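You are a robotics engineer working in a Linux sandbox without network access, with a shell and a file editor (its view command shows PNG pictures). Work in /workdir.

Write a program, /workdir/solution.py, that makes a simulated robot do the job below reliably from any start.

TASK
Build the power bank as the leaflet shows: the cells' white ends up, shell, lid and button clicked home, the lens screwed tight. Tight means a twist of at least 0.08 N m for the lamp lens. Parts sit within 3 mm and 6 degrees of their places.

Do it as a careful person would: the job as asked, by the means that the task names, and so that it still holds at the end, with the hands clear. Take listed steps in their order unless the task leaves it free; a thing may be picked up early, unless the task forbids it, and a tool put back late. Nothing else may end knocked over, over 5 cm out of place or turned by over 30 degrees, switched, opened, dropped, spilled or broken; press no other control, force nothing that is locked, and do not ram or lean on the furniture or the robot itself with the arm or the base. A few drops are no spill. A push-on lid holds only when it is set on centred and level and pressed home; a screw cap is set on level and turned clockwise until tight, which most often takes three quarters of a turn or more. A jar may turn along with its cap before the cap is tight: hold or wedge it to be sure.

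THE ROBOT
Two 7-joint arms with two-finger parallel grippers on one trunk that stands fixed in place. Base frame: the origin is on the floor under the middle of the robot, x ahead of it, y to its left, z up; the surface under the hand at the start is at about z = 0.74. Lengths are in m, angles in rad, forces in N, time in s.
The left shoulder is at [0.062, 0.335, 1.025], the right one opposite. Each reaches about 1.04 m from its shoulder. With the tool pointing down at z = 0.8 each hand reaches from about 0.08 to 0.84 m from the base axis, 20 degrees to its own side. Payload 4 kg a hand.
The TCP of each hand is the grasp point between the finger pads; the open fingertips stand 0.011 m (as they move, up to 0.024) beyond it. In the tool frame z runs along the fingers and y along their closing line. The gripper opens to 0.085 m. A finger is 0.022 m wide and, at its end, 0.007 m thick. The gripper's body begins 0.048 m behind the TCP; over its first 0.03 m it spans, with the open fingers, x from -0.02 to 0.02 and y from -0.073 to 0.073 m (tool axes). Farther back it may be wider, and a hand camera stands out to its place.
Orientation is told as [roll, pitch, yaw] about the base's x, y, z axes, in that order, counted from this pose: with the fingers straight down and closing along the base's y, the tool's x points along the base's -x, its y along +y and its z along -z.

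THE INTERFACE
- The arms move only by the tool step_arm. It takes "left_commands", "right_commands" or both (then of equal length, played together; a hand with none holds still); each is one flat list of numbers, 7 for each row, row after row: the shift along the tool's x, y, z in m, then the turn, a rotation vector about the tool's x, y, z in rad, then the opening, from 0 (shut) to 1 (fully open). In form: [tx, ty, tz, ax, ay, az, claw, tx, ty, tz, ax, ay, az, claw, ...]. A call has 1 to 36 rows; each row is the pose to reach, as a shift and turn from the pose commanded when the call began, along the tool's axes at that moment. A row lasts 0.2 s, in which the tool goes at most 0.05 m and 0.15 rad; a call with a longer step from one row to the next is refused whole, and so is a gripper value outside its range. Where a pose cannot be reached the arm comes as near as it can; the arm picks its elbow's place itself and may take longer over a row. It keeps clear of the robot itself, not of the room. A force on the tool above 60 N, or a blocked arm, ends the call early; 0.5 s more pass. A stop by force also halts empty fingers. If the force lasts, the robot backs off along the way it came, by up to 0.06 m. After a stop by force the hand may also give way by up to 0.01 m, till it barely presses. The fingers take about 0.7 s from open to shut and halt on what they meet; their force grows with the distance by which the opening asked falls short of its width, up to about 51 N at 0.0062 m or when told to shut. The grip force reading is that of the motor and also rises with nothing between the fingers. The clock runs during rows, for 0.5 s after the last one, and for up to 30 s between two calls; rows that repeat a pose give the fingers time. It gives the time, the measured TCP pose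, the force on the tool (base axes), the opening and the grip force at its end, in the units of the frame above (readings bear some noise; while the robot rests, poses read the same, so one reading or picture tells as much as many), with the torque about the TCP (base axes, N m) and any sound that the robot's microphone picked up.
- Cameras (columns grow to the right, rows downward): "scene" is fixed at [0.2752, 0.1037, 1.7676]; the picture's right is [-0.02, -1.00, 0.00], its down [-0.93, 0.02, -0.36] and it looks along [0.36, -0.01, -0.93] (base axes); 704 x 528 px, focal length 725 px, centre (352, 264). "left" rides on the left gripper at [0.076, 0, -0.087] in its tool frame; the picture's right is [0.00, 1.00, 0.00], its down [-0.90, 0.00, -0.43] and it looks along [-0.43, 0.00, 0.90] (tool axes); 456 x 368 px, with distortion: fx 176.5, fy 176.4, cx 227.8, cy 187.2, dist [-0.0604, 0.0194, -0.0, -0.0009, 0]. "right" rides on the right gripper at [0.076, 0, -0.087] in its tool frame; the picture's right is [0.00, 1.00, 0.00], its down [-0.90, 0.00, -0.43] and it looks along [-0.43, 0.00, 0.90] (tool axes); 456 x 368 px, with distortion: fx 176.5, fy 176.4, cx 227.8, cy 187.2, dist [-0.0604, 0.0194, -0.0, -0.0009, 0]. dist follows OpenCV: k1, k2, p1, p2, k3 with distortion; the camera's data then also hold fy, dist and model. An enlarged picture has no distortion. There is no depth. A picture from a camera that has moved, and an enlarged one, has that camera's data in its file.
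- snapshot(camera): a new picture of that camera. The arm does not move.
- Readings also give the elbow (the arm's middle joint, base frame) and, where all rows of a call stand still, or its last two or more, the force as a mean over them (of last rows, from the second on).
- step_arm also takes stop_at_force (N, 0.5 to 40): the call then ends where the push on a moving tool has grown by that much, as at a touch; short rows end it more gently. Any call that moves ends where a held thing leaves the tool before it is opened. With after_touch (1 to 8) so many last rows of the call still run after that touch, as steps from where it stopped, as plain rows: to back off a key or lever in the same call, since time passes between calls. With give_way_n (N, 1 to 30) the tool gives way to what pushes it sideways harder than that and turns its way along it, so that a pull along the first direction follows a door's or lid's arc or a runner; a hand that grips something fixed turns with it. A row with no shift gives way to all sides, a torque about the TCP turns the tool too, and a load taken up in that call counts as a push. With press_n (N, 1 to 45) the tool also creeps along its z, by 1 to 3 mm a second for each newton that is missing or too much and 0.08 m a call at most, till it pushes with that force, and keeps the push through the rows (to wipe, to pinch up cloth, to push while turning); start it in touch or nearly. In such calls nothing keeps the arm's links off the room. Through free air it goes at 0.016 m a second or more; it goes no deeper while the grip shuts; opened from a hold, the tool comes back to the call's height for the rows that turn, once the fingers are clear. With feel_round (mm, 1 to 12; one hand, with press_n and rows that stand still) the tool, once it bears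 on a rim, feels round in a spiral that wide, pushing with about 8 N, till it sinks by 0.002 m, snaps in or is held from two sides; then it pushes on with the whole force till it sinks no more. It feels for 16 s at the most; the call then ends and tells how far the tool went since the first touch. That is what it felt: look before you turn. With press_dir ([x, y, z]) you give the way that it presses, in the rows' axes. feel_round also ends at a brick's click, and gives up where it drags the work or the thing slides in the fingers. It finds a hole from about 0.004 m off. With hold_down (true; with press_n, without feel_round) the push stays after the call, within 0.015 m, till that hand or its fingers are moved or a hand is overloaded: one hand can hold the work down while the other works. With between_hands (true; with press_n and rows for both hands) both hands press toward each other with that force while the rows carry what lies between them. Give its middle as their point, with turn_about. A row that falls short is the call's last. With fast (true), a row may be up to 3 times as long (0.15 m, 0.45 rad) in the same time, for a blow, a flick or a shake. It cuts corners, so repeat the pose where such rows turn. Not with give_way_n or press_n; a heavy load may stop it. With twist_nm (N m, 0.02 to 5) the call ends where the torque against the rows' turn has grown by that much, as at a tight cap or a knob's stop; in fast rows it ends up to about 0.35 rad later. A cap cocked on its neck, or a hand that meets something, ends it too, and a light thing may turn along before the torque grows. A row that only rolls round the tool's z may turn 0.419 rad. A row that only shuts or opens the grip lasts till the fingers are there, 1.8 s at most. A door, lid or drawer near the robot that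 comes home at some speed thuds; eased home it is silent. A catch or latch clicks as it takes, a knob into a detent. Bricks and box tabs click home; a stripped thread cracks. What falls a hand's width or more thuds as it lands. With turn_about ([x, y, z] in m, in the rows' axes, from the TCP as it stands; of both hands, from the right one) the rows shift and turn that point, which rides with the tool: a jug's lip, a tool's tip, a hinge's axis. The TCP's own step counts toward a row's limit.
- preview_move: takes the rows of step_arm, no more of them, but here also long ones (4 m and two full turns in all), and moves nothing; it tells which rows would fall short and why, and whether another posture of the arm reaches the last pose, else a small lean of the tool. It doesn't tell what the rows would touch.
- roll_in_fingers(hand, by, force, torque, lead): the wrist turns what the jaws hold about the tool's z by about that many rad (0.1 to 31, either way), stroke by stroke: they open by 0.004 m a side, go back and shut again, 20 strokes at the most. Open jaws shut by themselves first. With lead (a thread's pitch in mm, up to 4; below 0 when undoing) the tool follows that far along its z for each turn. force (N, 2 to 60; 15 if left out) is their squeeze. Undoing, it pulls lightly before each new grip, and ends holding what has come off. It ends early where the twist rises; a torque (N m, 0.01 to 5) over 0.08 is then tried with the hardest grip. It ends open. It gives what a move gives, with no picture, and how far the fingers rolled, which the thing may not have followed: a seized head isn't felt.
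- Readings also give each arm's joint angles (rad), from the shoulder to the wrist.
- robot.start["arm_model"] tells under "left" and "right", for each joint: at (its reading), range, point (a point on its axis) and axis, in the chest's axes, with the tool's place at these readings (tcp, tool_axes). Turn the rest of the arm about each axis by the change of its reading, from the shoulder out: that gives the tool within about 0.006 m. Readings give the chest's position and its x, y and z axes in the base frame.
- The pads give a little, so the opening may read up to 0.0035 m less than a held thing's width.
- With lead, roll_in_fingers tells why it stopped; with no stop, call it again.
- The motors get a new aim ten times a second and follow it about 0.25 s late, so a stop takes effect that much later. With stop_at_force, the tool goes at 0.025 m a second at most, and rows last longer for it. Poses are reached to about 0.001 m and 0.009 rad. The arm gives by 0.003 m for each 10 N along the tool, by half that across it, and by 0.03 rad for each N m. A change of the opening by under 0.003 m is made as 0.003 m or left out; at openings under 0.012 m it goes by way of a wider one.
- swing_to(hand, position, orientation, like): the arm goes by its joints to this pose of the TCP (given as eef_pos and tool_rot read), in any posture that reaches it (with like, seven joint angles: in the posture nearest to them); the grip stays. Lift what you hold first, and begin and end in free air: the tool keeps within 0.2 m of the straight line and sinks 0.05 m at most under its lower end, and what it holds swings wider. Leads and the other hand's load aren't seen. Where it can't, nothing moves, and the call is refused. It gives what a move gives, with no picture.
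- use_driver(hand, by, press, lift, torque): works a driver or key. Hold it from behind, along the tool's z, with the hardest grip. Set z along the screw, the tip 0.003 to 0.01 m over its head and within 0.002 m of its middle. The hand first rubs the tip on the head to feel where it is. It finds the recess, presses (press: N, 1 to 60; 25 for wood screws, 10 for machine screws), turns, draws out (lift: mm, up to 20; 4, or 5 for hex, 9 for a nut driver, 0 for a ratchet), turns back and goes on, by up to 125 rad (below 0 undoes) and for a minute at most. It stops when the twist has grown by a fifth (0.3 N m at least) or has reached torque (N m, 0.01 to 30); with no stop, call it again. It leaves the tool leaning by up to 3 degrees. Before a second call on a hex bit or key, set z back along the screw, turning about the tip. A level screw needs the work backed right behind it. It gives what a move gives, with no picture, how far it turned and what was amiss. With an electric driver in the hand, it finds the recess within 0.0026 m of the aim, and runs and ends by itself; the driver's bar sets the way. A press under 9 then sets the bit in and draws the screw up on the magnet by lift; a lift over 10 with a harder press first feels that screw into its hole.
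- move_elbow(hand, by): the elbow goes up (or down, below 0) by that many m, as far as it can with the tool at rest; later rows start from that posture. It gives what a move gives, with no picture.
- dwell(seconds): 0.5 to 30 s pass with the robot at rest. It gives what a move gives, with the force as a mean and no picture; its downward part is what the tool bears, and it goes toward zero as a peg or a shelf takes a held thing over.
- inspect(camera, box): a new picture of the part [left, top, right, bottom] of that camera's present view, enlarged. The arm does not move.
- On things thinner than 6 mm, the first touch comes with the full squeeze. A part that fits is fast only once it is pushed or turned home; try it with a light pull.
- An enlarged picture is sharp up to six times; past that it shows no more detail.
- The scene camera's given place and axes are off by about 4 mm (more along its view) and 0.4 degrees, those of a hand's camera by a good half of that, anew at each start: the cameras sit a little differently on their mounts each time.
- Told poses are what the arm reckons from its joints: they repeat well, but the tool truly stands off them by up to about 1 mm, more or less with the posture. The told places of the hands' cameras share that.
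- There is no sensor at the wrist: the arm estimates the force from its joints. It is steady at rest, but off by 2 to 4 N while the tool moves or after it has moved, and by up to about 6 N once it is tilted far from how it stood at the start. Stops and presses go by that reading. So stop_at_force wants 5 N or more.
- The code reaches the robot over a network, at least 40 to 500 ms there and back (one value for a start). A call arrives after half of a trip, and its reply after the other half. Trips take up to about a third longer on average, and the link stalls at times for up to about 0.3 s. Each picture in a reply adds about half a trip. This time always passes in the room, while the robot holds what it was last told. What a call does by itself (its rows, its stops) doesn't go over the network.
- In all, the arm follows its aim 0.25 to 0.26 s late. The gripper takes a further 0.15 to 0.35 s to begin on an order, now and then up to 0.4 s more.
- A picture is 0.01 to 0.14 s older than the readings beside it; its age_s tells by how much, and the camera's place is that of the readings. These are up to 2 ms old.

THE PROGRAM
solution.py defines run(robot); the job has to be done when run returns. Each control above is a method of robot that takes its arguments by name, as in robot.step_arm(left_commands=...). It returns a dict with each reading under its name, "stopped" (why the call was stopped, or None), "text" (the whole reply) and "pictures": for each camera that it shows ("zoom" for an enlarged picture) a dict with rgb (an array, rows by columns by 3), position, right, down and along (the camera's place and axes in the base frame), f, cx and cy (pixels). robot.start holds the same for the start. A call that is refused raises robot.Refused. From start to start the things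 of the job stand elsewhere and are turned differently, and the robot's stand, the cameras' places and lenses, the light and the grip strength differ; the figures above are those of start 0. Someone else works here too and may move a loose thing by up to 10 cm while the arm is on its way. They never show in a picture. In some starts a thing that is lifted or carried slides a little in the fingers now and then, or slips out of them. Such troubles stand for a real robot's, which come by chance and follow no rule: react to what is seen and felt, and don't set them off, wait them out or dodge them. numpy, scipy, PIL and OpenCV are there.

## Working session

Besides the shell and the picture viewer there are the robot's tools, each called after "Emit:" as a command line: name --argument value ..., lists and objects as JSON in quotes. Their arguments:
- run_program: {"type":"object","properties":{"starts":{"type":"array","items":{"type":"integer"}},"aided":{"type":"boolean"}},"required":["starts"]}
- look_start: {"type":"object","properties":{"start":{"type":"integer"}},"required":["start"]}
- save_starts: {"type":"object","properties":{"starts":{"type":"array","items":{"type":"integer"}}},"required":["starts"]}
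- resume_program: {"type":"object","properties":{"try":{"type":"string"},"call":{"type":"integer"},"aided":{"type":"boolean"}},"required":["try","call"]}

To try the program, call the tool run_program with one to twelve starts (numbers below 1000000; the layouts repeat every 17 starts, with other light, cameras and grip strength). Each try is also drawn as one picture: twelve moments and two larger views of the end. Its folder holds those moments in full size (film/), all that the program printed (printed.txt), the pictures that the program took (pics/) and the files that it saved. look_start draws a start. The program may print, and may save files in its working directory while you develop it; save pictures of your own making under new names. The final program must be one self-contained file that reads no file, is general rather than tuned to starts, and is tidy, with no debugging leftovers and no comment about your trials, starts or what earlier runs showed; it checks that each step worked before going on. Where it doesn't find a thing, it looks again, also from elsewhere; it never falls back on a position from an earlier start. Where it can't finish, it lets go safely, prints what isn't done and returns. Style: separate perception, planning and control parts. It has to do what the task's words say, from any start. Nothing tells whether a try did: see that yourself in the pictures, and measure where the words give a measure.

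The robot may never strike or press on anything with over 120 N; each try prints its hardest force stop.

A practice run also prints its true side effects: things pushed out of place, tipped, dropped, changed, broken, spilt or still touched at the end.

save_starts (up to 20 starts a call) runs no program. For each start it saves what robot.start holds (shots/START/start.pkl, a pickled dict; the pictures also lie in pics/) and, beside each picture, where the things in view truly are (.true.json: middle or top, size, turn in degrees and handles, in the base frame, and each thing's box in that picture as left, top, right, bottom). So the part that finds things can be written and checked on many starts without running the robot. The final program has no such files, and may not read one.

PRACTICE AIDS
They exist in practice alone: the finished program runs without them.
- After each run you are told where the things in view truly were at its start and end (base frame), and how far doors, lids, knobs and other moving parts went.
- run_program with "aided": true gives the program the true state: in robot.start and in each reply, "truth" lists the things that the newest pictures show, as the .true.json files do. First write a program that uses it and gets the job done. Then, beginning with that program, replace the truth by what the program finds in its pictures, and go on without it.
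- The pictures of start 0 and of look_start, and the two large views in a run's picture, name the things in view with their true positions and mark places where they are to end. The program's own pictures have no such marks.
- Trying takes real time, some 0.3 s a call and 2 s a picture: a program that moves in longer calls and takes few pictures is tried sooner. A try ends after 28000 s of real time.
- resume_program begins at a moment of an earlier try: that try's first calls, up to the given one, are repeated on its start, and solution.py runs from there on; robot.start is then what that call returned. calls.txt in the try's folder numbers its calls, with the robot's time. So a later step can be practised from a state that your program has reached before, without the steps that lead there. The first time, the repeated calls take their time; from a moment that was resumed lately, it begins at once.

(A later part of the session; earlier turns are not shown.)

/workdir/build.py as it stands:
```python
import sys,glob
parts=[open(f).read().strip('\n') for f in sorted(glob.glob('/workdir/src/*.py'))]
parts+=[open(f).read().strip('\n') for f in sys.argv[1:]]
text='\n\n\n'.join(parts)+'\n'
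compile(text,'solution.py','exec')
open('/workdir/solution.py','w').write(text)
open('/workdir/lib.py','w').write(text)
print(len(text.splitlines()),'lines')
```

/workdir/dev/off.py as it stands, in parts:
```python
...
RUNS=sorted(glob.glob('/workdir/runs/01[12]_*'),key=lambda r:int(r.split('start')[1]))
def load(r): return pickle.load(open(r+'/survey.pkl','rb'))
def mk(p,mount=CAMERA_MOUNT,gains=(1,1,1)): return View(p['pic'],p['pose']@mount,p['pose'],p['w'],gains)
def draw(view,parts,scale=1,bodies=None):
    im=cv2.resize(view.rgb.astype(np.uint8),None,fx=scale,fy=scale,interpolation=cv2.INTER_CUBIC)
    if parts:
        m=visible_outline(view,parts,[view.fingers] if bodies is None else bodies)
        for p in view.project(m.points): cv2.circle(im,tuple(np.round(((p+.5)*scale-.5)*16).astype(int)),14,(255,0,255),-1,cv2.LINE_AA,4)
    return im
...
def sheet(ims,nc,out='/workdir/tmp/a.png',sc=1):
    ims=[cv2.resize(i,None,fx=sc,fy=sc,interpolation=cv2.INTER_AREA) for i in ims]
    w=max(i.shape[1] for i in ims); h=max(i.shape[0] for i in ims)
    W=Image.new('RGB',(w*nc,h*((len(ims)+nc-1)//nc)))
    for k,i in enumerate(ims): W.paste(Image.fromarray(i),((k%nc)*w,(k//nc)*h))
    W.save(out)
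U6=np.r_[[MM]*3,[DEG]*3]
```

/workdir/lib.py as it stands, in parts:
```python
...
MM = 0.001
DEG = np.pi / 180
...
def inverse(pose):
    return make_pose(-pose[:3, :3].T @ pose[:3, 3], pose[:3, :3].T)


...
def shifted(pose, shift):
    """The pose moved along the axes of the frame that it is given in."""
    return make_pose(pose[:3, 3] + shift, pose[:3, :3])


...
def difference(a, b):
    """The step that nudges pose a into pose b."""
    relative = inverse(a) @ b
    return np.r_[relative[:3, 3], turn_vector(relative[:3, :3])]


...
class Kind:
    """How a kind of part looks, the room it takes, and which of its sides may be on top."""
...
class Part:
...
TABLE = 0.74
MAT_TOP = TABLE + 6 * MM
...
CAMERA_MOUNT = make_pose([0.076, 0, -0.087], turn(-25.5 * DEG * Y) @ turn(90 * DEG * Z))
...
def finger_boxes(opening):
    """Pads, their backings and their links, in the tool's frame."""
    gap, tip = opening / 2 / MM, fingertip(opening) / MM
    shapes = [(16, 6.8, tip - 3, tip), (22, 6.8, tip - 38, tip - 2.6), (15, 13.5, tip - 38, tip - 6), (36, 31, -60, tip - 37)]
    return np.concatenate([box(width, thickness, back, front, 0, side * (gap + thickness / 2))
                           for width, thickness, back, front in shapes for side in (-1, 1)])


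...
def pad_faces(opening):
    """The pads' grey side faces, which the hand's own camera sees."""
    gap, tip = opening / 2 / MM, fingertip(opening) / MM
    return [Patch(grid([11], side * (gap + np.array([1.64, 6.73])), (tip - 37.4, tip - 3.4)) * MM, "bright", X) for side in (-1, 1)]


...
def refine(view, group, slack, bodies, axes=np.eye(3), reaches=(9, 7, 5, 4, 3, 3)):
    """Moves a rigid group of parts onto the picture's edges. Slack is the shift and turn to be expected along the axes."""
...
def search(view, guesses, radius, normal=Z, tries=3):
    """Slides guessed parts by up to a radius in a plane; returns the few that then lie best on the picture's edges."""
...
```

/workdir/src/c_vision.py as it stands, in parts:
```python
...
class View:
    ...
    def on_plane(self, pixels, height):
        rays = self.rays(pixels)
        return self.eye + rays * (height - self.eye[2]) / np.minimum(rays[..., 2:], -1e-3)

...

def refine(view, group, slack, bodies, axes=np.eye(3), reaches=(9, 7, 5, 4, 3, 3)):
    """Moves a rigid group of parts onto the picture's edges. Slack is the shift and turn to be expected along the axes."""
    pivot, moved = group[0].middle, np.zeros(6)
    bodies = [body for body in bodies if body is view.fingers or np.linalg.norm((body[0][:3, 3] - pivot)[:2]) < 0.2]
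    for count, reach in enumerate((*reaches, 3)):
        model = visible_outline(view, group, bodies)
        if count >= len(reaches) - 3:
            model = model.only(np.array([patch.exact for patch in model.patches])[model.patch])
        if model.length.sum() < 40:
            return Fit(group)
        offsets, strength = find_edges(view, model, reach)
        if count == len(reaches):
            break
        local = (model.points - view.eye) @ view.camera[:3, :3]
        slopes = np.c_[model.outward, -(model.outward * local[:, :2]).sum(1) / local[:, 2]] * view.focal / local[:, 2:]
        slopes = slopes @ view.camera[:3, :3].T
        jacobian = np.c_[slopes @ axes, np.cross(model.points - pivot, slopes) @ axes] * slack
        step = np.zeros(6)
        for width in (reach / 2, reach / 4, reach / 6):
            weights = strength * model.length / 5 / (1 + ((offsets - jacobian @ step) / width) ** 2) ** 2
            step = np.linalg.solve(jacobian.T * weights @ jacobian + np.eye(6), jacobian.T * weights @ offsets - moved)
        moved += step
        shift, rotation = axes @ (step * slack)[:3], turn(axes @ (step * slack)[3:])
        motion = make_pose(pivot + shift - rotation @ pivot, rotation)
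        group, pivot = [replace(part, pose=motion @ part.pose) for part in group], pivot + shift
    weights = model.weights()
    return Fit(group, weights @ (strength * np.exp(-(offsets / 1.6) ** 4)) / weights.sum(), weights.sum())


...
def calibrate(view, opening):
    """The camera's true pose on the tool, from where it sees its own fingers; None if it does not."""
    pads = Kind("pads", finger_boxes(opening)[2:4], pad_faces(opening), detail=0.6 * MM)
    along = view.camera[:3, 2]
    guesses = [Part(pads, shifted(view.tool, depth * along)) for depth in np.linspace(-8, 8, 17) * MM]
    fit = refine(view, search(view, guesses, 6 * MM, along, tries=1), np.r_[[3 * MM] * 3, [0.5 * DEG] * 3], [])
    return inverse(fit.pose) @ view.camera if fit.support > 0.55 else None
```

```bash
cd /workdir && cat src/d_kinematics.py src/f_arm.py dev/mech.py dev/off.py dev/s1.py dev/t_cal.py
```

```text
# ======================================================================================== planning

class Kinematics:
    """One arm's joint angles for tool poses, with the elbow straight above the line from shoulder to wrist."""

    LOWEST = np.array([-2.0, -0.5, -0.1, 0.42, -1.9, 0.3, -2.72])
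    HIGHEST = np.array([2.0, 2.0, 0.1, 2.35, 1.9, 1.9, 2.72])

    def __init__(self, model, chest):
        points, axes = np.array(model["point"]), np.array(model["axis"])
        tool = Rotation.from_matrix(np.array(model["tool_axes"]).T).as_matrix()
        for k in reversed(range(7)):
            back = turn(-model["at"][k] * unit(axes[k]))
            tool, axes[k:] = back @ tool, axes[k:] @ back.T
        self.upright_tool = tool
        self.signs = np.sign(axes[:, 1] + axes[:, 2])
        self.shoulder = apply(chest, points[1])
        self.upper, self.fore, self.hand = np.linalg.norm(np.diff([*points[1::2], model["tcp"]], axis=0), axis=1)

    def solve(self, poses):
        """For an array of poses: joint angles, whether they are well inside their ranges, elbows and wrists."""
        poses = np.reshape(poses, (-1, 4, 4))
        wrists = poses[:, :3, 3] - self.hand * poses[:, :3, 2]
        reach = wrists - self.shoulder
        span = np.linalg.norm(reach, axis=1)
        bend = np.arccos(np.clip((span ** 2 - self.upper ** 2 - self.fore ** 2) / (2 * self.upper * self.fore), -1, 1))
        lean = np.arccos(reach[:, 2] / span) - np.arctan2(self.fore * np.sin(bend), self.upper + self.fore * np.cos(bend))
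        heading = np.arctan2(reach[:, 1], reach[:, 0])
        forearm = Rotation.from_euler("ZY", np.c_[heading, lean + bend]).as_matrix()
        wrist = forearm.transpose(0, 2, 1) @ poses[:, :3, :3] @ self.upright_tool.T
        joints = self.signs * np.c_[heading, lean, 0 * lean, bend, np.arctan2(wrist[:, 1, 2], wrist[:, 0, 2]),
                                    np.arccos(np.clip(wrist[:, 2, 2], -1, 1)), np.arctan2(wrist[:, 2, 1], -wrist[:, 2, 0])]
        inside = ((joints > self.LOWEST) & (joints < self.HIGHEST)).all(1)
        return joints, inside, wrists - self.fore * forearm[:, :, 2], wrists
# ======================================================================================== control

class Arm:
    """One arm with its gripper and camera."""

    ROW_SHIFT, ROW_TURN, CALL_TURN = 0.045, 0.14, 2.6

    def __init__(self, robot, side):
        self.robot, self.side = robot, side
        chest = make_pose(robot.start["chest position"], np.transpose(robot.start["chest axes"]))
        self.kinematics = Kinematics(robot.start["arm_model"][side], chest)
        self.lens = robot.start["pictures"][side]
        self.mount = CAMERA_MOUNT
        self.reading_error = np.zeros(3)
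        self.opening = FULL_OPENING
        self._note(robot.start)

    def _note(self, reply):
        rotation = Rotation.from_euler("xyz", reply[self.side + "_tool_rot"]).as_matrix() @ TOOL_DOWN
        self.pose = make_pose(reply[self.side + "_eef_pos"] + self.reading_error, rotation)
        self.joints = np.array(reply[self.side + "_joint angles"])
        self.width = reply[self.side + "_width"]
        self.force = np.array(reply[self.side + "_force"])
        self.reply = reply
        return reply["stopped"]

    def play(self, poses, **guards):
        """Runs the tool through the poses, one a row; returns why it stopped early, if it did."""
        poses, stopped = list(poses), None
        while poses and not stopped:
            rows = []
            while poses and len(rows) < 36 and np.linalg.norm(difference(self.pose, poses[0])[3:]) < self.CALL_TURN:
                rows.append([*difference(self.pose, poses.pop(0)), self.opening / FULL_OPENING])
            if np.linalg.norm(rows[0][:3]) > 0.05 or np.linalg.norm(rows[0][3:6]) > 0.15:
                return "the arm fell short of its path"
            stopped = self._note(self.robot.step_arm(**{self.side + "_commands": np.ravel(rows).tolist()}, **guards))
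        return stopped

    def line(self, start, goal, pace=1.0, roll=None):
        """Poses, a row apart and easing in and out, on the straight way to a goal."""
        tilt, short_roll = tilt_and_roll(start, goal)
        roll = short_roll if roll is None else roll
        rows = max(np.linalg.norm(goal[:3, 3] - start[:3, 3]) / self.ROW_SHIFT, np.hypot(np.linalg.norm(tilt), roll) / self.ROW_TURN)
        speeds = np.r_[0.5, np.ones(int(rows / pace)), 0.5]
        return between(start, goal, np.cumsum(speeds) / speeds.sum(), roll)

    def move(self, goal, pace=1.0, **guards):
        return self.play([*self.line(self.pose, goal, pace), goal], **guards)

    def set_opening(self, opening):
        self.opening = float(np.clip(opening, 0, FULL_OPENING))
        return self.play([self.pose] * 2)

    def swing(self, goal):
        """Goes by the joints into the elbow-up posture at a goal."""
        angles = Rotation.from_matrix(goal[:3, :3] @ TOOL_DOWN).as_euler("xyz")
        return self._note(self.robot.swing_to(hand=self.side, position=goal[:3, 3].tolist(), orientation=angles.tolist(),
                                              like=self.kinematics.solve(goal)[0][0].tolist()))

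    def look(self, points):
        """An enlarged picture that takes in the points. Its camera's pose tells the tool's more exactly than the readings."""
        local = apply(inverse(self.pose @ self.mount), points)
        flat = local[:, :2] / np.maximum(local[:, 2:], 0.3 * np.linalg.norm(local, axis=1, keepdims=True))
        squared = (flat ** 2).sum(1, keepdims=True).clip(0, 3)
        k1, k2 = self.lens["dist"][:2]
        pixels = self.lens["f"] * flat * (1 + k1 * squared + k2 * squared ** 2) + [self.lens["cx"], self.lens["cy"]]
        full = np.array(self.lens["rgb"].shape[1::-1])
        pixels = pixels.clip(0, full)
        size = full * np.clip((np.ptp(pixels, axis=0) / full).max(), 1 / 6, 1)
        corner = np.clip((pixels.min(0) + pixels.max(0) - size) / 2, 0, full - size)
        picture = self.robot.inspect(camera=self.side, box=np.r_[corner, corner + size].round().astype(int).tolist())["pictures"]["zoom"]
        axes = Rotation.from_matrix(np.transpose([picture["right"], picture["down"], picture["along"]])).as_matrix()
        tool = make_pose(picture["position"], axes) @ inverse(CAMERA_MOUNT)
        self.reading_error = self.reading_error + tool[:3, 3] - self.pose[:3, 3]
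        self.pose = tool
        return View(picture, tool @ self.mount, tool, self.width)
import pickle,time
np.set_printoptions(suppress=True,precision=1,linewidth=170)
class Wrap:
    def __init__(s,robot):
        s.r=robot; s.start=dict(robot.start); s.Refused=robot.Refused
        if 'arm_model' not in s.start or 'left' not in s.start.get('pictures',{}):
            z=pickle.load(open('/workdir/shots/13/start.pkl','rb'))
            s.start['arm_model']=z['arm_model']; s.start['pictures']=z['pictures']
            for k in('chest position','chest axes'): s.start.setdefault(k,z[k])
    def __getattr__(s,n): return getattr(s.r,n)
PICS=[]
def snap(a,P,half,label):
    v=a.look(np.array(P)+box_corners([-half]*3,[half]*3)*[1,1,.5])
    PICS.append(dict(pic=dict(rgb=v.rgb.astype(np.uint8),f=v.focal,cx=v.centre[0]+.5,cy=v.centre[1]+.5),camera=v.camera,pose=v.tool,w=v.opening,hand=a.side,label=label)); pickle.dump(PICS,open('pics.pkl','wb'))
    print('pic',len(PICS)-1,label)
def rep(a,n,st=None):
    extra=[l for l in a.reply['text'].split('\n') if ':' not in l or l.split(':')[0].split('_')[0] not in('left','right','time','chest position','chest axes','truth') and not l.startswith(('left j','right j'))]
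    print('%-10s'%n,a.side[0],a.pose[:3,3]*1e3,'w%.1f'%(a.width*1e3),'F',a.force,'t',a.reply['time'],st or '',' | '.join(extra)[:300])
def travel(a,T,h=0.93):
    up=shifted(a.pose,max(0,h-a.pose[2,3])*Z); over=shifted(T,max(0,h-T[2,3])*Z)
    q=a.kinematics.solve(T)[0][0]; roll=tilt_and_roll(up,over)[1]; want=(q[6]-a.joints[6])*a.kinematics.signs[6]
    roll=want+wrap(roll-want)
    st=a.play([*a.line(a.pose,up),*a.line(up,over,roll=roll),*a.line(over,T),T])
    d=difference(a.pose,T)
    if st or np.abs(d).max()>0.02: print('travel',st,d*1e3,a.joints*100,q*100)
def pick(a,xy,tipz,yaw,w,off=0,opening=None,squeeze=0.007):
    T=tool_down([*xy,tipz+fingertip(w)],yaw*DEG)@make_pose([off,0,0])
    a.opening=min(opening or w+0.022,0.085)
    travel(a,shifted(T,0.04*Z)); st=a.move(T,stop_at_force=10); 
    if st: rep(a,'down',st)
    a.set_opening(w-squeeze); rep(a,'grip'); a.move(shifted(T,.03*Z),.5)
def seat(a,xy,tipz,yaw,w,off=0,above=0.02,below=0.003,F=10):
    T=tool_down([*xy,tipz+fingertip(w)],yaw*DEG)@make_pose([off,0,0])
    travel(a,shifted(T,above*Z)); a.move(shifted(T,above*Z)); rep(a,'hover')
    st=a.move(shifted(T,-below*Z),pace=0.05,stop_at_force=F); rep(a,'seat %.1f'%((a.pose[2,3]-T[2,3])*1e3),st)
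    return T
def leave(a,w,by=0.008):
    a.set_opening(w+by); a.move(shifted(a.pose,.04*Z),.5)
def truth(a,*names):
    r=a.robot.snapshot(camera='scene')
    for t in r['truth']:
        if any(n in t['name'] for n in names): print('   ',t['name'],t['centre'],t['yaw'],t['tilt'],t['foot_top_z'])
# offline helpers
import sys,pickle,glob,time; sys.path.insert(0,'/workdir')
from lib import *
import lib
from PIL import Image
np.set_printoptions(suppress=True,precision=2,linewidth=170,legacy='1.25')
RUNS=sorted(glob.glob('/workdir/runs/01[12]_*'),key=lambda r:int(r.split('start')[1]))
def load(r): return pickle.load(open(r+'/survey.pkl','rb'))
def mk(p,mount=CAMERA_MOUNT,gains=(1,1,1)): return View(p['pic'],p['pose']@mount,p['pose'],p['w'],gains)
def draw(view,parts,scale=1,bodies=None):
    im=cv2.resize(view.rgb.astype(np.uint8),None,fx=scale,fy=scale,interpolation=cv2.INTER_CUBIC)
    if parts:
        m=visible_outline(view,parts,[view.fingers] if bodies is None else bodies)
        for p in view.project(m.points): cv2.circle(im,tuple(np.round(((p+.5)*scale-.5)*16).astype(int)),14,(255,0,255),-1,cv2.LINE_AA,4)
    return im
def label(im,text):
    im=np.ascontiguousarray(im); cv2.putText(im,text,(3,14),0,.5,(0,0,0),3); cv2.putText(im,text,(3,14),0,.5,(255,255,0),1); return im
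def sheet(ims,nc,out='/workdir/tmp/a.png',sc=1):
    ims=[cv2.resize(i,None,fx=sc,fy=sc,interpolation=cv2.INTER_AREA) for i in ims]
    w=max(i.shape[1] for i in ims); h=max(i.shape[0] for i in ims)
    W=Image.new('RGB',(w*nc,h*((len(ims)+nc-1)//nc)))
    for k,i in enumerate(ims): W.paste(Image.fromarray(i),((k%nc)*w,(k//nc)*h))
    W.save(out)
U6=np.r_[[MM]*3,[DEG]*3]
class Rec(Wrap):
    def inspect(s,**k):
        r=s.r.inspect(**k); s.last=r
        for t in r.get('truth',[]): s.things[(t['name'],tuple(np.round(t['centre'],2)))]=t
        return r
def keep(a,pts,label,**k):
    a.look(pts); p=a.robot.last['pictures']['zoom']
    PICS.append(dict(pic=p,pose=a.pose,w=a.width,hand=a.side,label=label,**k))
def run(robot):
    robot=Rec(robot); robot.things={(t['name'],tuple(np.round(t['centre'],2))):t for t in robot.start['truth']}
    L,R=Arm(robot,'left'),Arm(robot,'right')
    R.swing(tool_down([0.5,-0.25,1.05],-90*DEG)); L.swing(tool_down([0.5,0.33,1.05],90*DEG))
    for a in(L,R):
        keep(a,apply(a.pose@a.mount,box_corners([-3,-3,1],[3,3,1])),'full')
        for w in(.059,.025):
            a.set_opening(w); keep(a,apply(a.pose,box_corners([.011,-w/2-.016,fingertip(w)-.045],[.011,w/2+.016,fingertip(w)+.006])),'fingers')
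        a.set_opening(.085)
    mat=np.array([t for t in robot.things.values() if 'mat' in t['name']][0]['centre'])
    H=mat+[-.015,0,.012]
    for a,s,ys in((R,-1,(-.1,-.3)),(L,1,(.3,.1))):
        for dy in ys:
            c=mat+[-.06,dy,0]; c[2]=1.137
            T=tool_down(c+[0,s*.076,-.087],s*90*DEG)
            T[0,3]=min(T[0,3],.56)
            if not a.kinematics.solve(T)[1][0]: print('no ik',T[:3,3])
            if a is R and dy==-.1: travel(L,tool_down([0.40,0.43,1.05],90*DEG))
            travel(a,T)
            keep(a,box_corners(mat+[-.28,dy-.15,0],mat+[.2,dy+.15,0]),'overview')
            for t in list(robot.things.values()):
                if abs(t['centre'][1]-c[1])<.14 and not any(n in t['name'] for n in('mat','leaflet')):
                    h=max(t['size'])*.8
                    keep(a,np.array(t['centre'])+box_corners([-h,-h,0],[h,h,0]),t['name'],thing=t)
        if a is R: travel(R,tool_down([0.40,-0.33,1.05],-90*DEG))
    for yaw,hh in((90,.34),(90,.19),(180,.19),(-90,.19)):
        T=tool_down([0,0,0],yaw*DEG); T[:3,3]=H+hh*Z-T[:3,:3]@[.076,0,-.087]
        if not L.kinematics.solve(T)[1][0]: continue
        travel(L,T,.88); keep(L,H+box_corners([-.045,-.055,0],[.045,.055,0]),'cal')
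    pickle.dump(dict(pics=PICS,things=list(robot.things.values()),start={k:v for k,v in robot.start.items() if k!='truth'}),open('survey.pkl','wb'))
from off import *
for r in RUNS:
    D=load(r); out={}
    for h in('left','right'):
        for p in D['pics']:
            if p['label']=='fingers' and p['hand']==h:
                m=calibrate(mk(p),p['w']); out.setdefault(h,[]).append(m)
        print(r[-2:],h,*[difference(CAMERA_MOUNT,m)/U6 if m is not None else None for m in out[h]][:1],'second-first',difference(*out[h])/U6 if all(m is not None for m in out[h]) else None)
    H=np.array([t for t in D['things'] if 'holder' in t['name']][0]['centre']); H[2]=.746
    T0=make_pose(H,turn(-90*DEG*Z))
    rows=[]
    for p in D['pics']:
        if p['label']=='cal' and out['left'][0] is not None:
            f=refine(mk(p,out['left'][0]),[Part(HOLDER,T0)],U6*[5,5,5,3,3,3],[]); rows.append(np.r_[(f.pose[:3,3]-H)/MM,turn_vector(f.pose[:3,:3]@T0[:3,:3].T)/DEG,f.support])
    print('     holder',*[x for x in rows[1:]])
```

View /workdir/start0/pics/000_scene.png

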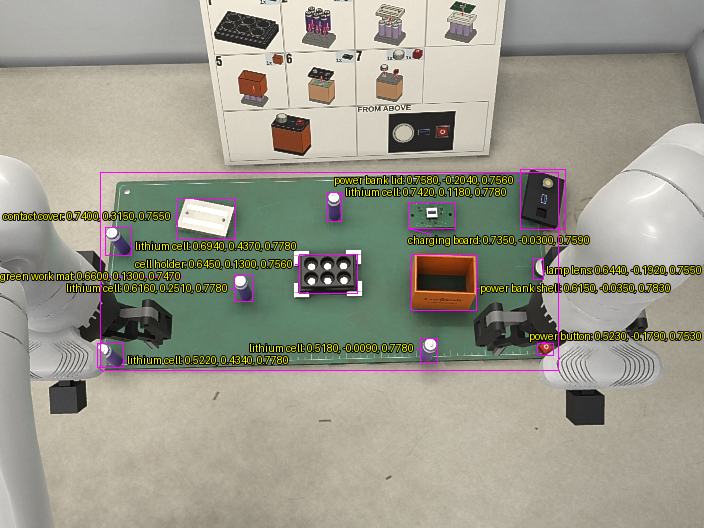

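```bash
cd /workdir && cat tmp/sv.py; ls shots runs; python3 tmp/sv.py tmp/a.png 4 0.8 full,overview runs/012_start23 runs/012_start28 2>&1 | tail -3
```

```text
import sys,pickle
from PIL import Image
out=sys.argv[1]; nc=int(sys.argv[2]); sc=float(sys.argv[3]); labels=sys.argv[4].split(',')
ims=[]
for r in sys.argv[5:]:
    D=pickle.load(open(r+'/survey.pkl','rb'))
    ims+=[Image.fromarray(p['pic']['rgb']) for p in D['pics'] if any(l in p['label'] for l in labels)]
ims=[i.resize((int(i.width*sc),int(i.height*sc)),Image.LANCZOS) for i in ims]
w=max(i.width for i in ims); h=max(i.height for i in ims)
W=Image.new('RGB',(w*nc,h*((len(ims)+nc-1)//nc)))
for k,i in enumerate(ims): W.paste(i,((k%nc)*w,(k//nc)*h))
W.save(out)
runs:
002_start0
003_start0
004_start8
005_start8
006_start13
007_start13
008_start13
009_start13
010_start13
011_start17
011_start19
011_start20
012_start21
012_start22
012_start23
012_start25
012_start26
012_start27
012_start28
012_start29
012_start31
012_start32

shots:
0
1
10
11
12
13
14
15
16
2
3
4
5
6
7
8
9
```

View /workdir/tmp/a.png

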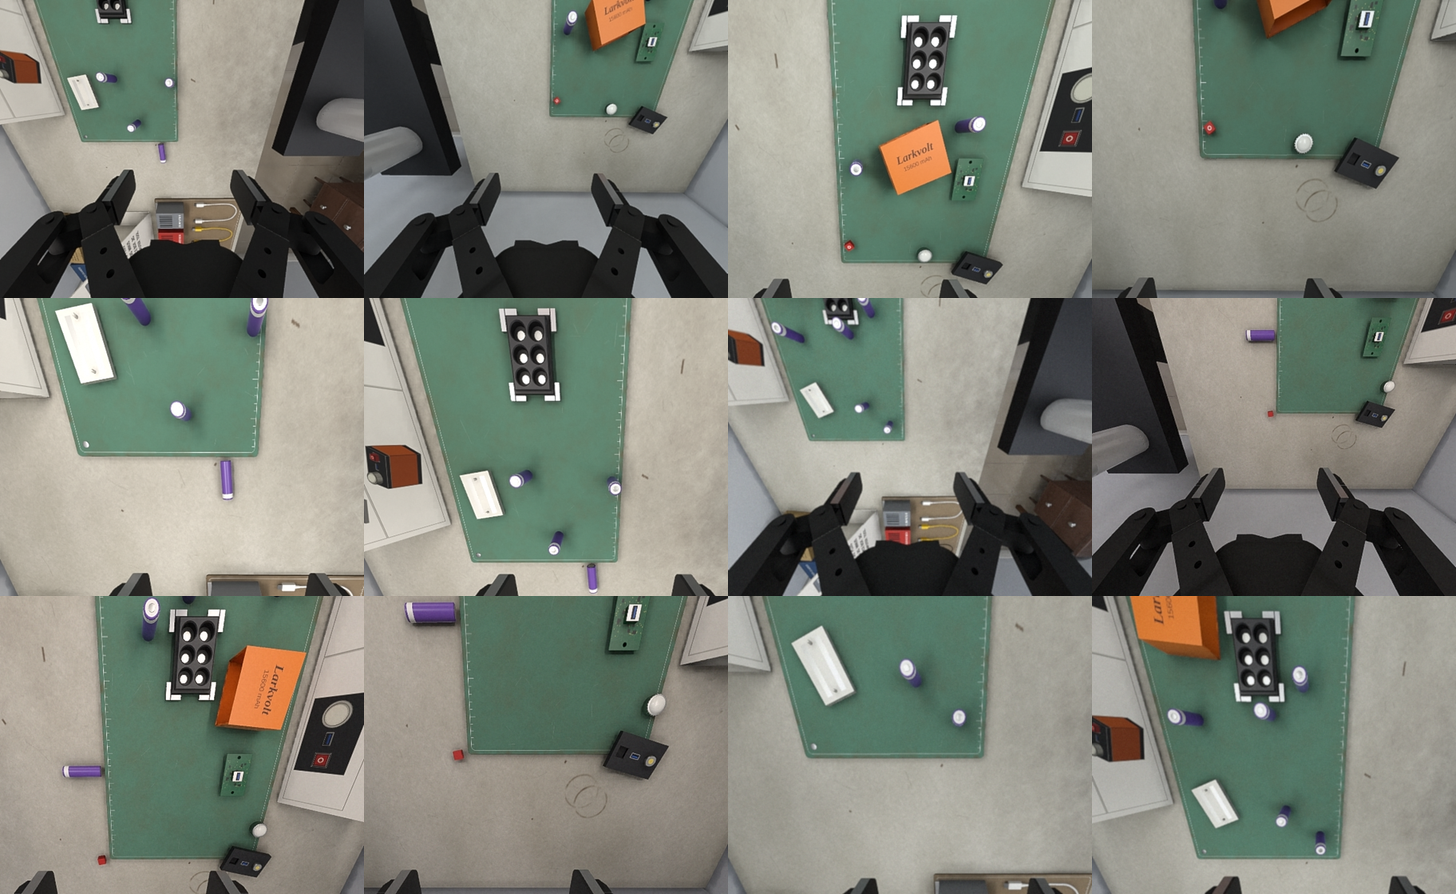

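```bash
cd /workdir && cat tmp/tab.py; python3 tmp/tab.py 0 3 | cut -c1-170; python3 - <<'E'
import json,glob
t=json.load(open(sorted(glob.glob('/workdir/shots/3/pics/*scene.true.json'))[0]))
print(type(t)); print(json.dumps(t if isinstance(t,list) else t)[:1500])
E
```

```text
import json,pickle,sys,numpy as np
for i in map(int,sys.argv[1:]):
    s=pickle.load(open(f'shots/{i}/start.pkl','rb'))
    th={}
    for c in ['scene','left','right']:
        for t in json.load(open(f'shots/{i}/pics/000_{c}.true.json'))['things']:
            th[(t['name'],tuple(t['centre']))]=t
    p=s['pictures']['scene']
    print('==',i,'cam',p['position'],p['f'],'L',s['left_eef_pos'],'R',s['right_eef_pos'],s['chest position'][2])
    cells=[]
    for (n,c),t in sorted(th.items()):
        if n=='lithium cell' and t['tilt']==0: cells.append((c[0],c[1],t['foot_top_z'][0])); continue
        print('  ',n[-12:],c,t['yaw'],t['tilt'],t['foot_top_z'], {k:v for k,v in t.items() if k not in('name','centre','yaw','tilt','foot_top_z','box','size')} or '')
    print('   cells',cells)
== 0 cam [0.2752 0.1037 1.7676] 725.3 L [0.4806, 0.3563, 1.0139] R [0.4511, -0.0898, 1.0693] 1.025
   cell holder (0.645, 0.13, 0.756) -90.0 0 [0.746, 0.766] 
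   arging board (0.735, -0.03, 0.759) -90.0 0 [0.754, 0.765] 
   ontact cover (0.74, 0.315, 0.755) -104.0 0 [0.746, 0.764] 
   een work mat (0.66, 0.13, 0.747) -90.0 0 [0.74, 0.754] 
   lamp lens (0.644, -0.192, 0.755) -164.0 0 [0.746, 0.765] 
   wer bank lid (0.758, -0.204, 0.756) 164.0 10 [0.739, 0.773] 
   r bank shell (0.615, -0.035, 0.783) -94.0 0 [0.746, 0.82] 
   power button (0.523, -0.179, 0.753) -148.0 0 [0.746, 0.761] 
   cells [(0.518, -0.009, 0.746), (0.522, 0.434, 0.746), (0.587, 0.458, 0.746), (0.616, 0.251, 0.746), (0.694, 0.437, 0.746), (0.742, 0.118, 0.746)]
== 3 cam [0.1797 0.1571 1.7606] 632.5 L [0.4544, 0.3556, 1.0492] R [0.4522, -0.0833, 1.061] 1.025
   cell holder (0.595, 0.13, 0.756) -90.0 0 [0.746, 0.766] 
   arging board (0.685, -0.03, 0.759) -90.0 0 [0.754, 0.765] 
   ontact cover (0.732, 0.274, 0.755) 83.0 0 [0.746, 0.764] 
   een work mat (0.61, 0.13, 0.747) -90.0 0 [0.74, 0.754] 
   lamp lens (0.606, -0.211, 0.752) 45.0 14 [0.738, 0.767] 
   wer bank lid (0.719, -0.167, 0.756) -166.0 0 [0.746, 0.767] 
   r bank shell (0.565, -0.08, 0.774) 135.0 90 [0.746, 0.802] 
   power button (0.45, -0.138, 0.749) -113.0 22 [0.74, 0.759] 
   cells [(0.463, 0.356, 0.746), (0.53, 0.448, 0.746), (0.532, 0.191, 0.746), (0.667, 0.251, 0.746), (0.706, 0.095, 0.746), (0.706, 0.383, 0.746)]
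<class 'dict'>
{"time_s": 0.0, "things": [{"name": "lithium cell", "centre": [0.463, 0.356, 0.778], "size": [0.018, 0.018, 0.065], "yaw": -161.0, "tilt": 0, "foot_top_z": [0.746, 0.811], "box": [206, 301, 225, 322]}, {"name": "lithium cell", "centre": [0.53, 0.448, 0.778], "size": [0.018, 0.018, 0.065], "yaw": -130.0, "tilt": 0, "foot_top_z": [0.746, 0.811], "box": [155, 279, 170, 288]}, {"name": "lithium cell", "centre": [0.532, 0.191, 0.778], "size": [0.018, 0.018, 0.065], "yaw": -20.0, "tilt": 0, "foot_top_z": [0.746, 0.811], "box": [308, 251, 322, 274]}, {"name": "lithium cell", "centre": [0.706, 0.095, 0.778], "size": [0.018, 0.018, 0.065], "yaw": -45.0, "tilt": 0, "foot_top_z": [0.746, 0.811], "box": [358, 151, 369, 178]}, {"name": "lithium cell", "centre": [0.667, 0.251, 0.778], "size": [0.018, 0.018, 0.065], "yaw": 96.0, "tilt": 0, "foot_top_z": [0.746, 0.811], "box": [268, 179, 282, 205]}, {"name": "lithium cell", "centre": [0.706, 0.383, 0.778], "size": [0.018, 0.018, 0.065], "yaw": 11.0, "tilt": 0, "foot_top_z": [0.746, 0.811], "box": [188, 165, 207, 191]}, {"name": "contact cover", "centre": [0.732, 0.274, 0.755], "size": [0.077, 0.049, 0.018], "yaw": 83.0, "tilt": 0, "foot_top_z": [0.746, 0.764], "box": [239, 153, 285, 181]}, {"name": "charging board", "centre": [0.685, -0.03, 0.759], "size": [0.07, 0.042, 0.011], "yaw": -90.0, "tilt": 0, "foot_top_z": [0.754, 0.765], "box": [414, 164, 456, 188]}, {"name": "power bank shell", "centre": [0.565, -0.08, 0.774], "size": [0.084, 0.0
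```

```bash
cd /workdir/dev && cat > t_cal2.py <<'E'
from off import *
def cal(view,opening):
    pads = Kind("pads", finger_boxes(opening)[2:4], pad_faces(opening), detail=0.6 * MM)
    along = view.camera[:3, 2]
    fits=[]
    for depth in np.linspace(-9,9,7)*MM:
        g=search(view,[Part(pads, shifted(view.tool, depth * along))],6*MM,along,tries=1)
        fits.append(refine(view,g,np.r_[[3 * MM] * 3, [0.5 * DEG] * 3],[]))
    f=max(fits,key=lambda f:f.support)
    return inverse(f.pose)@view.camera,f,[round(x.support,2) for x in fits]
ims=[]
for r in RUNS:
    D=load(r)
    for h in('left','right'):
        o=[(cal(mk(p),p['w']),p) for p in D['pics'] if p['label']=='fingers' and p['hand']==h]
        d=difference(o[0][0][0],o[1][0][0])/U6
        print(r[-2:],h[0],difference(CAMERA_MOUNT,o[0][0][0])/U6,'d',d,round(o[0][0][1].support,2),round(o[1][0][1].support,2))
        if np.abs(d[:3]).max()>.6 and len(ims)<8:
            for (m,f,s),p in o: ims.append(draw(mk(p),f.parts,1,[]))
if ims: sheet(ims,4,sc=.8)
E
python3 t_cal2.py
```

```text
17 l [ 3.32 -0.15 -0.55 -0.05  0.02  0.25] d [ 0.03 -0.18  0.25 -0.07  0.    0.02] 0.81 0.8
17 r [ 1.11  1.05  0.53 -0.15 -0.06  0.12] d [ 0.08 -0.22  0.1  -0.05 -0.02  0.02] 0.81 0.81
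19 l [ 1.24  0.83 -5.36 -0.15  0.15  0.18] d [-0.15  0.06  0.19  0.09  0.07 -0.03] 0.85 0.82
19 r [-1.5   1.25 -0.64  0.06 -0.07  0.16] d [-0.02 -0.17  0.03 -0.03  0.02 -0.01] 0.9 0.8
20 l [-0.4   1.4  -1.2  -0.04  0.01  0.13] d [ 0.09 -0.19  0.41 -0.09 -0.03  0.02] 0.81 0.78
20 r [ 0.07  1.53  3.64 -0.02 -0.02 -0.22] d [-0.06 -0.26  0.29 -0.11  0.03 -0.03] 0.81 0.81
21 l [-0.43 -1.4   0.12  0.06  0.1  -0.01] d [-0.06 -0.22  0.24 -0.09  0.03 -0.01] 0.81 0.81
21 r [ 0.19  0.18 -1.82  0.17  0.06  0.09] d [-0.01 -0.19  0.19 -0.04  0.02  0.04] 0.81 0.8
22 l [-0.62 -0.88  4.68  0.1   0.05 -0.16] d [-0.13 -0.24  0.21 -0.1   0.06 -0.05] 0.8 0.78
22 r [-0.82 -0.72 -1.5   0.03  0.01 -0.  ] d [-0.06 -0.23  0.1  -0.05  0.03 -0.02] 0.81 0.81
23 l [-1.67  2.71  2.13  0.14 -0.02 -0.  ] d [-0.05 -0.2   0.4  -0.08  0.03 -0.04] 0.81 0.79
23 r [-0.8  -1.19 -3.19  0.05 -0.08 -0.27] d [ 0.05 -0.16  0.26 -0.05 -0.01  0.03] 0.81 0.81
25 l [-1.97 -1.18 -3.05 -0.02 -0.11 -0.13] d [ 0.08 -0.19  0.4  -0.09 -0.03  0.02] 0.8 0.81
25 r [ 0.49  0.13 -0.26 -0.01 -0.08  0.05] d [ 0.1  -0.14  0.28 -0.05 -0.03  0.02] 0.81 0.8
26 l [ 0.28  1.19  0.13  0.05 -0.05  0.02] d [ 0.11 -0.27 -0.15 -0.06 -0.04  0.03] 0.81 0.8
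26 r [ 0.41 -2.07 -2.36  0.08  0.01 -0.03] d [-0.   -0.25 -0.24 -0.02  0.01 -0.01] 0.81 0.8
27 l [-3.15 -2.29 -6.7  -0.05  0.07 -0.12] d [-0.15 -0.19  0.19 -0.05  0.07 -0.03] 0.8 0.8
27 r [ 0.1  -1.22  5.23  0.07 -0.16 -0.07] d [ 0.02 -0.24  0.09 -0.06 -0.   -0.01] 0.82 0.8
28 l [ 0.83 -1.88 -2.81  0.06  0.16  0.12] d [-0.06 -0.12  0.4  -0.05  0.04  0.01] 0.81 0.81
28 r [ 1.73  2.04 -1.49  0.09  0.09  0.03] d [-0.06 -0.3   0.25 -0.11  0.03 -0.02] 0.81 0.8
29 l [-0.19 -0.27 -2.91 -0.12 -0.02 -0.14] d [-0.03 -0.23  0.26 -0.08  0.02 -0.01] 0.8 0.81
29 r [ 0.6   1.01  0.88 -0.07  0.02  0.05] d [-0.03 -0.26  0.13 -0.08  0.02 -0.01] 0.81 0.81
31 l [ 1.43 -1.49  0.78  0.06 -0.03  0.01] d [-0.07 -0.18  0.28 -0.07  0.03 -0.06] 0.81 0.8
31 r [ 1.59  0.86 -1.82  0.12  0.12  0.05] d [-0.12 -0.23  0.15 -0.07  0.06 -0.01] 0.81 0.8
32 l [-0.38  0.03 -1.31  0.05 -0.2   0.17] d [ 0.17 -0.25  0.17 -0.09 -0.07  0.02] 0.81 0.81
32 r [ 0.66  2.78  0.48  0.01  0.13 -0.14] d [-0.04 -0.28  0.03 -0.08  0.04  0.05] 0.81 0.8
```

```bash
cd /workdir && python3 - <<'E'
import re
s=open('src/c_vision.py').read()
a=s.index('    along = view.camera[:3, 2]\n    guesses = [Part(pads')
s=s[:a]+'''    along, fits = view.camera[:3, 2], []
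    for depth in np.linspace(-12, 12, 9) * MM:
        guess = search(view, [Part(pads, shifted(view.tool, depth * along))], 8 * MM, along)
        fits.append(refine(view, guess, slack(3, 0.5), []))
    best = max(fits, key=lambda fit: fit.support)
    return inverse(best.pose) @ view.camera if best.support > 0.65 else None
'''
s=s.replace('''def refine(view, group, slack, bodies,''','''def slack(shift, angle):
    """Expected errors along three axes and about them, from mm and degrees."""
    return np.r_[np.broadcast_to(shift, 3) * MM, np.broadcast_to(angle, 3) * DEG]


def refine(view, group, spread, bodies,''').replace("Slack is the shift and turn to be expected along the axes.","The spread is the slack along the axes.").replace("@ axes] * slack","@ axes] * spread").replace("(step * slack)","(step * spread)")
open('src/c_vision.py','w').write(s)
E
python3 build.py; cd dev; cat > t_mat.py <<'E'
from off import *
import json
for r in RUNS:
    D=load(r); mat=np.array([t for t in D['things'] if 'mat' in t['name']][0]['centre'])
    lf=[t for t in D['things'] if 'leaflet' in t['name']]
    pts=[];out=[]
    for p in D['pics']:
        if p['label']=='full':
            v=mk(p); L=np.log(cv2.GaussianBlur(v.rgb,(0,0),1)+3)
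            m=np.uint8((L[...,1]-L[...,0]>.2)&(L[...,1]-L[...,2]>.03)&(v.rgb[...,1]>40))
            m=cv2.morphologyEx(m,cv2.MORPH_OPEN,np.ones((3,3)))
            n,lab,st,c=cv2.connectedComponentsWithStats(m); k=1+st[1:,4].argmax()
            px=np.argwhere(lab==k)[:,::-1]; pts.append(v.on_plane(px,MAT_TOP)); col=np.median(v.rgb[lab==k],0)
            out.append(col/col.mean()*100)
    (c,s,a)=cv2.minAreaRect(np.float32(np.concatenate(pts)[:,:2]))
    print(r[-2:],(np.array(c)-mat[:2])*1e3,np.array(s)*1e3,round(a,1),*out,[(np.array(t['centre'])-mat,t['size']) for t in lf])
E
python3 t_mat.py; python3 - <<'E'
import json,glob
names=set()
for f in glob.glob('/workdir/shots/*/pics/*.true.json'):
    for t in json.load(open(f))['things']: names.add(t['name'])
print(names)
E
```

```text
689 lines
17 [ 1.18 -0.72] [650.79 297.54] 89.6 [ 85.96 116.05  97.99] [ 83.82 118.01  98.16] [(array([ 0.28, -0.05,  0.13]), [0.42, 0.193, 0.265])]
19 [0.42 0.93] [294.72 650.06] 0.2 [ 86.34 115.99  97.67] [ 82.27 116.39 101.34] [(array([ 0.27, -0.07,  0.13]), [0.42, 0.193, 0.265])]
20 [1.11 1.23] [299.79 654.93] 0.7 [ 78.22 117.77 104.01] [ 84.48 116.97  98.56] [(array([0.27, 0.01, 0.13]), [0.42, 0.193, 0.265])]
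21 [-2.67 -2.99] [650.18 292.46] 89.7 [ 90.6  115.38  94.02] [ 85.32 116.51  98.17] [(array([0.27, 0.01, 0.13]), [0.42, 0.193, 0.265])]
22 [-0.04 -1.44] [298.05 658.1 ] 0.0 [ 86.52 116.61  96.87] [ 82.09 117.57 100.34] [(array([0.27, 0.  , 0.13]), [0.42, 0.193, 0.265])]
23 [-1.06 -1.83] [295.86 654.2 ] 0.6 [ 86.38 116.1   97.52] [ 83.96 117.75  98.29] [(array([0.27, 0.04, 0.13]), [0.42, 0.193, 0.265])]
25 [-3.75  1.26] [294.56 652.27] 0.6 [ 84.   115.38 100.62] [ 84.98 115.7   99.32] [(array([0.27, 0.01, 0.13]), [0.42, 0.193, 0.265])]
26 [-0.43  0.51] [299.3  659.36] 0.2 [ 75.   117.43 107.57] [ 82.82 115.95 101.23] [(array([0.27, 0.01, 0.13]), [0.42, 0.193, 0.265])]
27 [0.54 1.17] [302.65 658.81] 0.2 [ 83.22 116.1  100.68] [ 85.02 115.31  99.67] [(array([0.27, 0.02, 0.13]), [0.42, 0.193, 0.265])]
28 [-0.34  1.39] [657.2  296.29] 89.0 [ 83.64 116.36 100.  ] [ 86.48 116.37  97.15] [(array([0.26, 0.  , 0.13]), [0.42, 0.193, 0.265])]
29 [-2.49 -0.2 ] [298.86 651.4 ] 0.1 [ 84.86 117.43  97.71] [ 81.11 118.24 100.65] [(array([ 0.27, -0.02,  0.13]), [0.42, 0.193, 0.265])]
31 [ 0.24 -1.81] [650.56 296.25] 90.0 [ 86.29 116.94  96.77] [ 86.46 116.71  96.83] [(array([ 0.27, -0.04,  0.13]), [0.42, 0.193, 0.265])]
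32 [-1.53  0.54] [654.11 295.92] 89.8 [ 84.8 116.8  98.4] [ 84.54 117.53  97.94] [(array([ 0.28, -0.05,  0.13]), [0.42, 0.193, 0.265])]
{'cell holder', 'charging board', 'power bank shell', 'contact cover', 'power bank lid', 'lithium cell', 'white plug', 'power button', 'green work mat', 'mini computer', 'power bank leaflet', 'lamp lens'}
```

```bash
cd /workdir/dev; cat > t_blob.py <<'E'
from off import *
def mat_pixels(v):
    L=np.log(cv2.GaussianBlur(v.rgb,(0,0),1)+3)
    m=np.uint8((L[...,1]-L[...,0]>.17)&(L[...,1]-L[...,2]>.02)&(v.rgb[...,1]>40))
    m=cv2.morphologyEx(m,cv2.MORPH_OPEN,np.ones((3,3)))
    n,lab,st,c=cv2.connectedComponentsWithStats(m); return lab==1+st[1:,4].argmax()
def setup(D):
    o={}
    for p in D['pics']:
        if p['label']=='full':
            v=mk(p); col=np.median(v.rgb[mat_pixels(v)],0); g=np.array([84,116.5,99.5])/col; g/=g.mean()
            f=[q for q in D['pics'] if q['label']=='fingers' and q['hand']==p['hand']][0]
            o[p['hand']]=(calibrate(mk(f),f['w']),g)
    return o
def classes(view):
    scale=view.scale(view.on_plane(view.size/2,TABLE))
    logs=np.log(cv2.GaussianBlur(view.rgb,(0,0),0.8*MM*scale)+4); red,green,blue=logs.transpose(2,0,1); level=logs.mean(2)
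    sq=lambda mm: np.ones([int(mm*MM*scale)|1]*2)
    purple=(blue-green>0.22)&(red-green>0.03)
    warm=(red-green>0.33)&(red-blue>0.4)
    grey=np.ptp(logs,axis=2)<0.25
    dark=(cv2.morphologyEx(level,cv2.MORPH_BLACKHAT,sq(110))>0.55)&(green-red<0.15)&~purple&~warm
    pale=(cv2.morphologyEx(level,cv2.MORPH_TOPHAT,sq(75))>0.17)&grey
    return [cv2.morphologyEx(np.uint8(m),cv2.MORPH_OPEN,sq(k)) for m,k in((purple,2),(warm,5),(dark,12),(pale,4))]
if __name__=='__main__':
    ims=[]
    for r in RUNS:
        if r[-2:] not in sys.argv[1:]: continue
        D=load(r); o=setup(D)
        for p in D['pics']:
            if p['label']=='overview':
                v=mk(p,*o[p['hand']]); im=v.rgb.astype(np.uint8).copy()
                for m,c in zip(classes(v),((255,0,255),(255,255,0),(0,255,255),(255,0,0))):
                    cv2.drawContours(im,cv2.findContours(m,cv2.RETR_EXTERNAL,cv2.CHAIN_APPROX_NONE)[0],-1,c,1)
                ims.append(im)
    sheet(ims,4,sc=.9)
E
python3 t_blob.py 20 29 26
```

```text
(no output)
```

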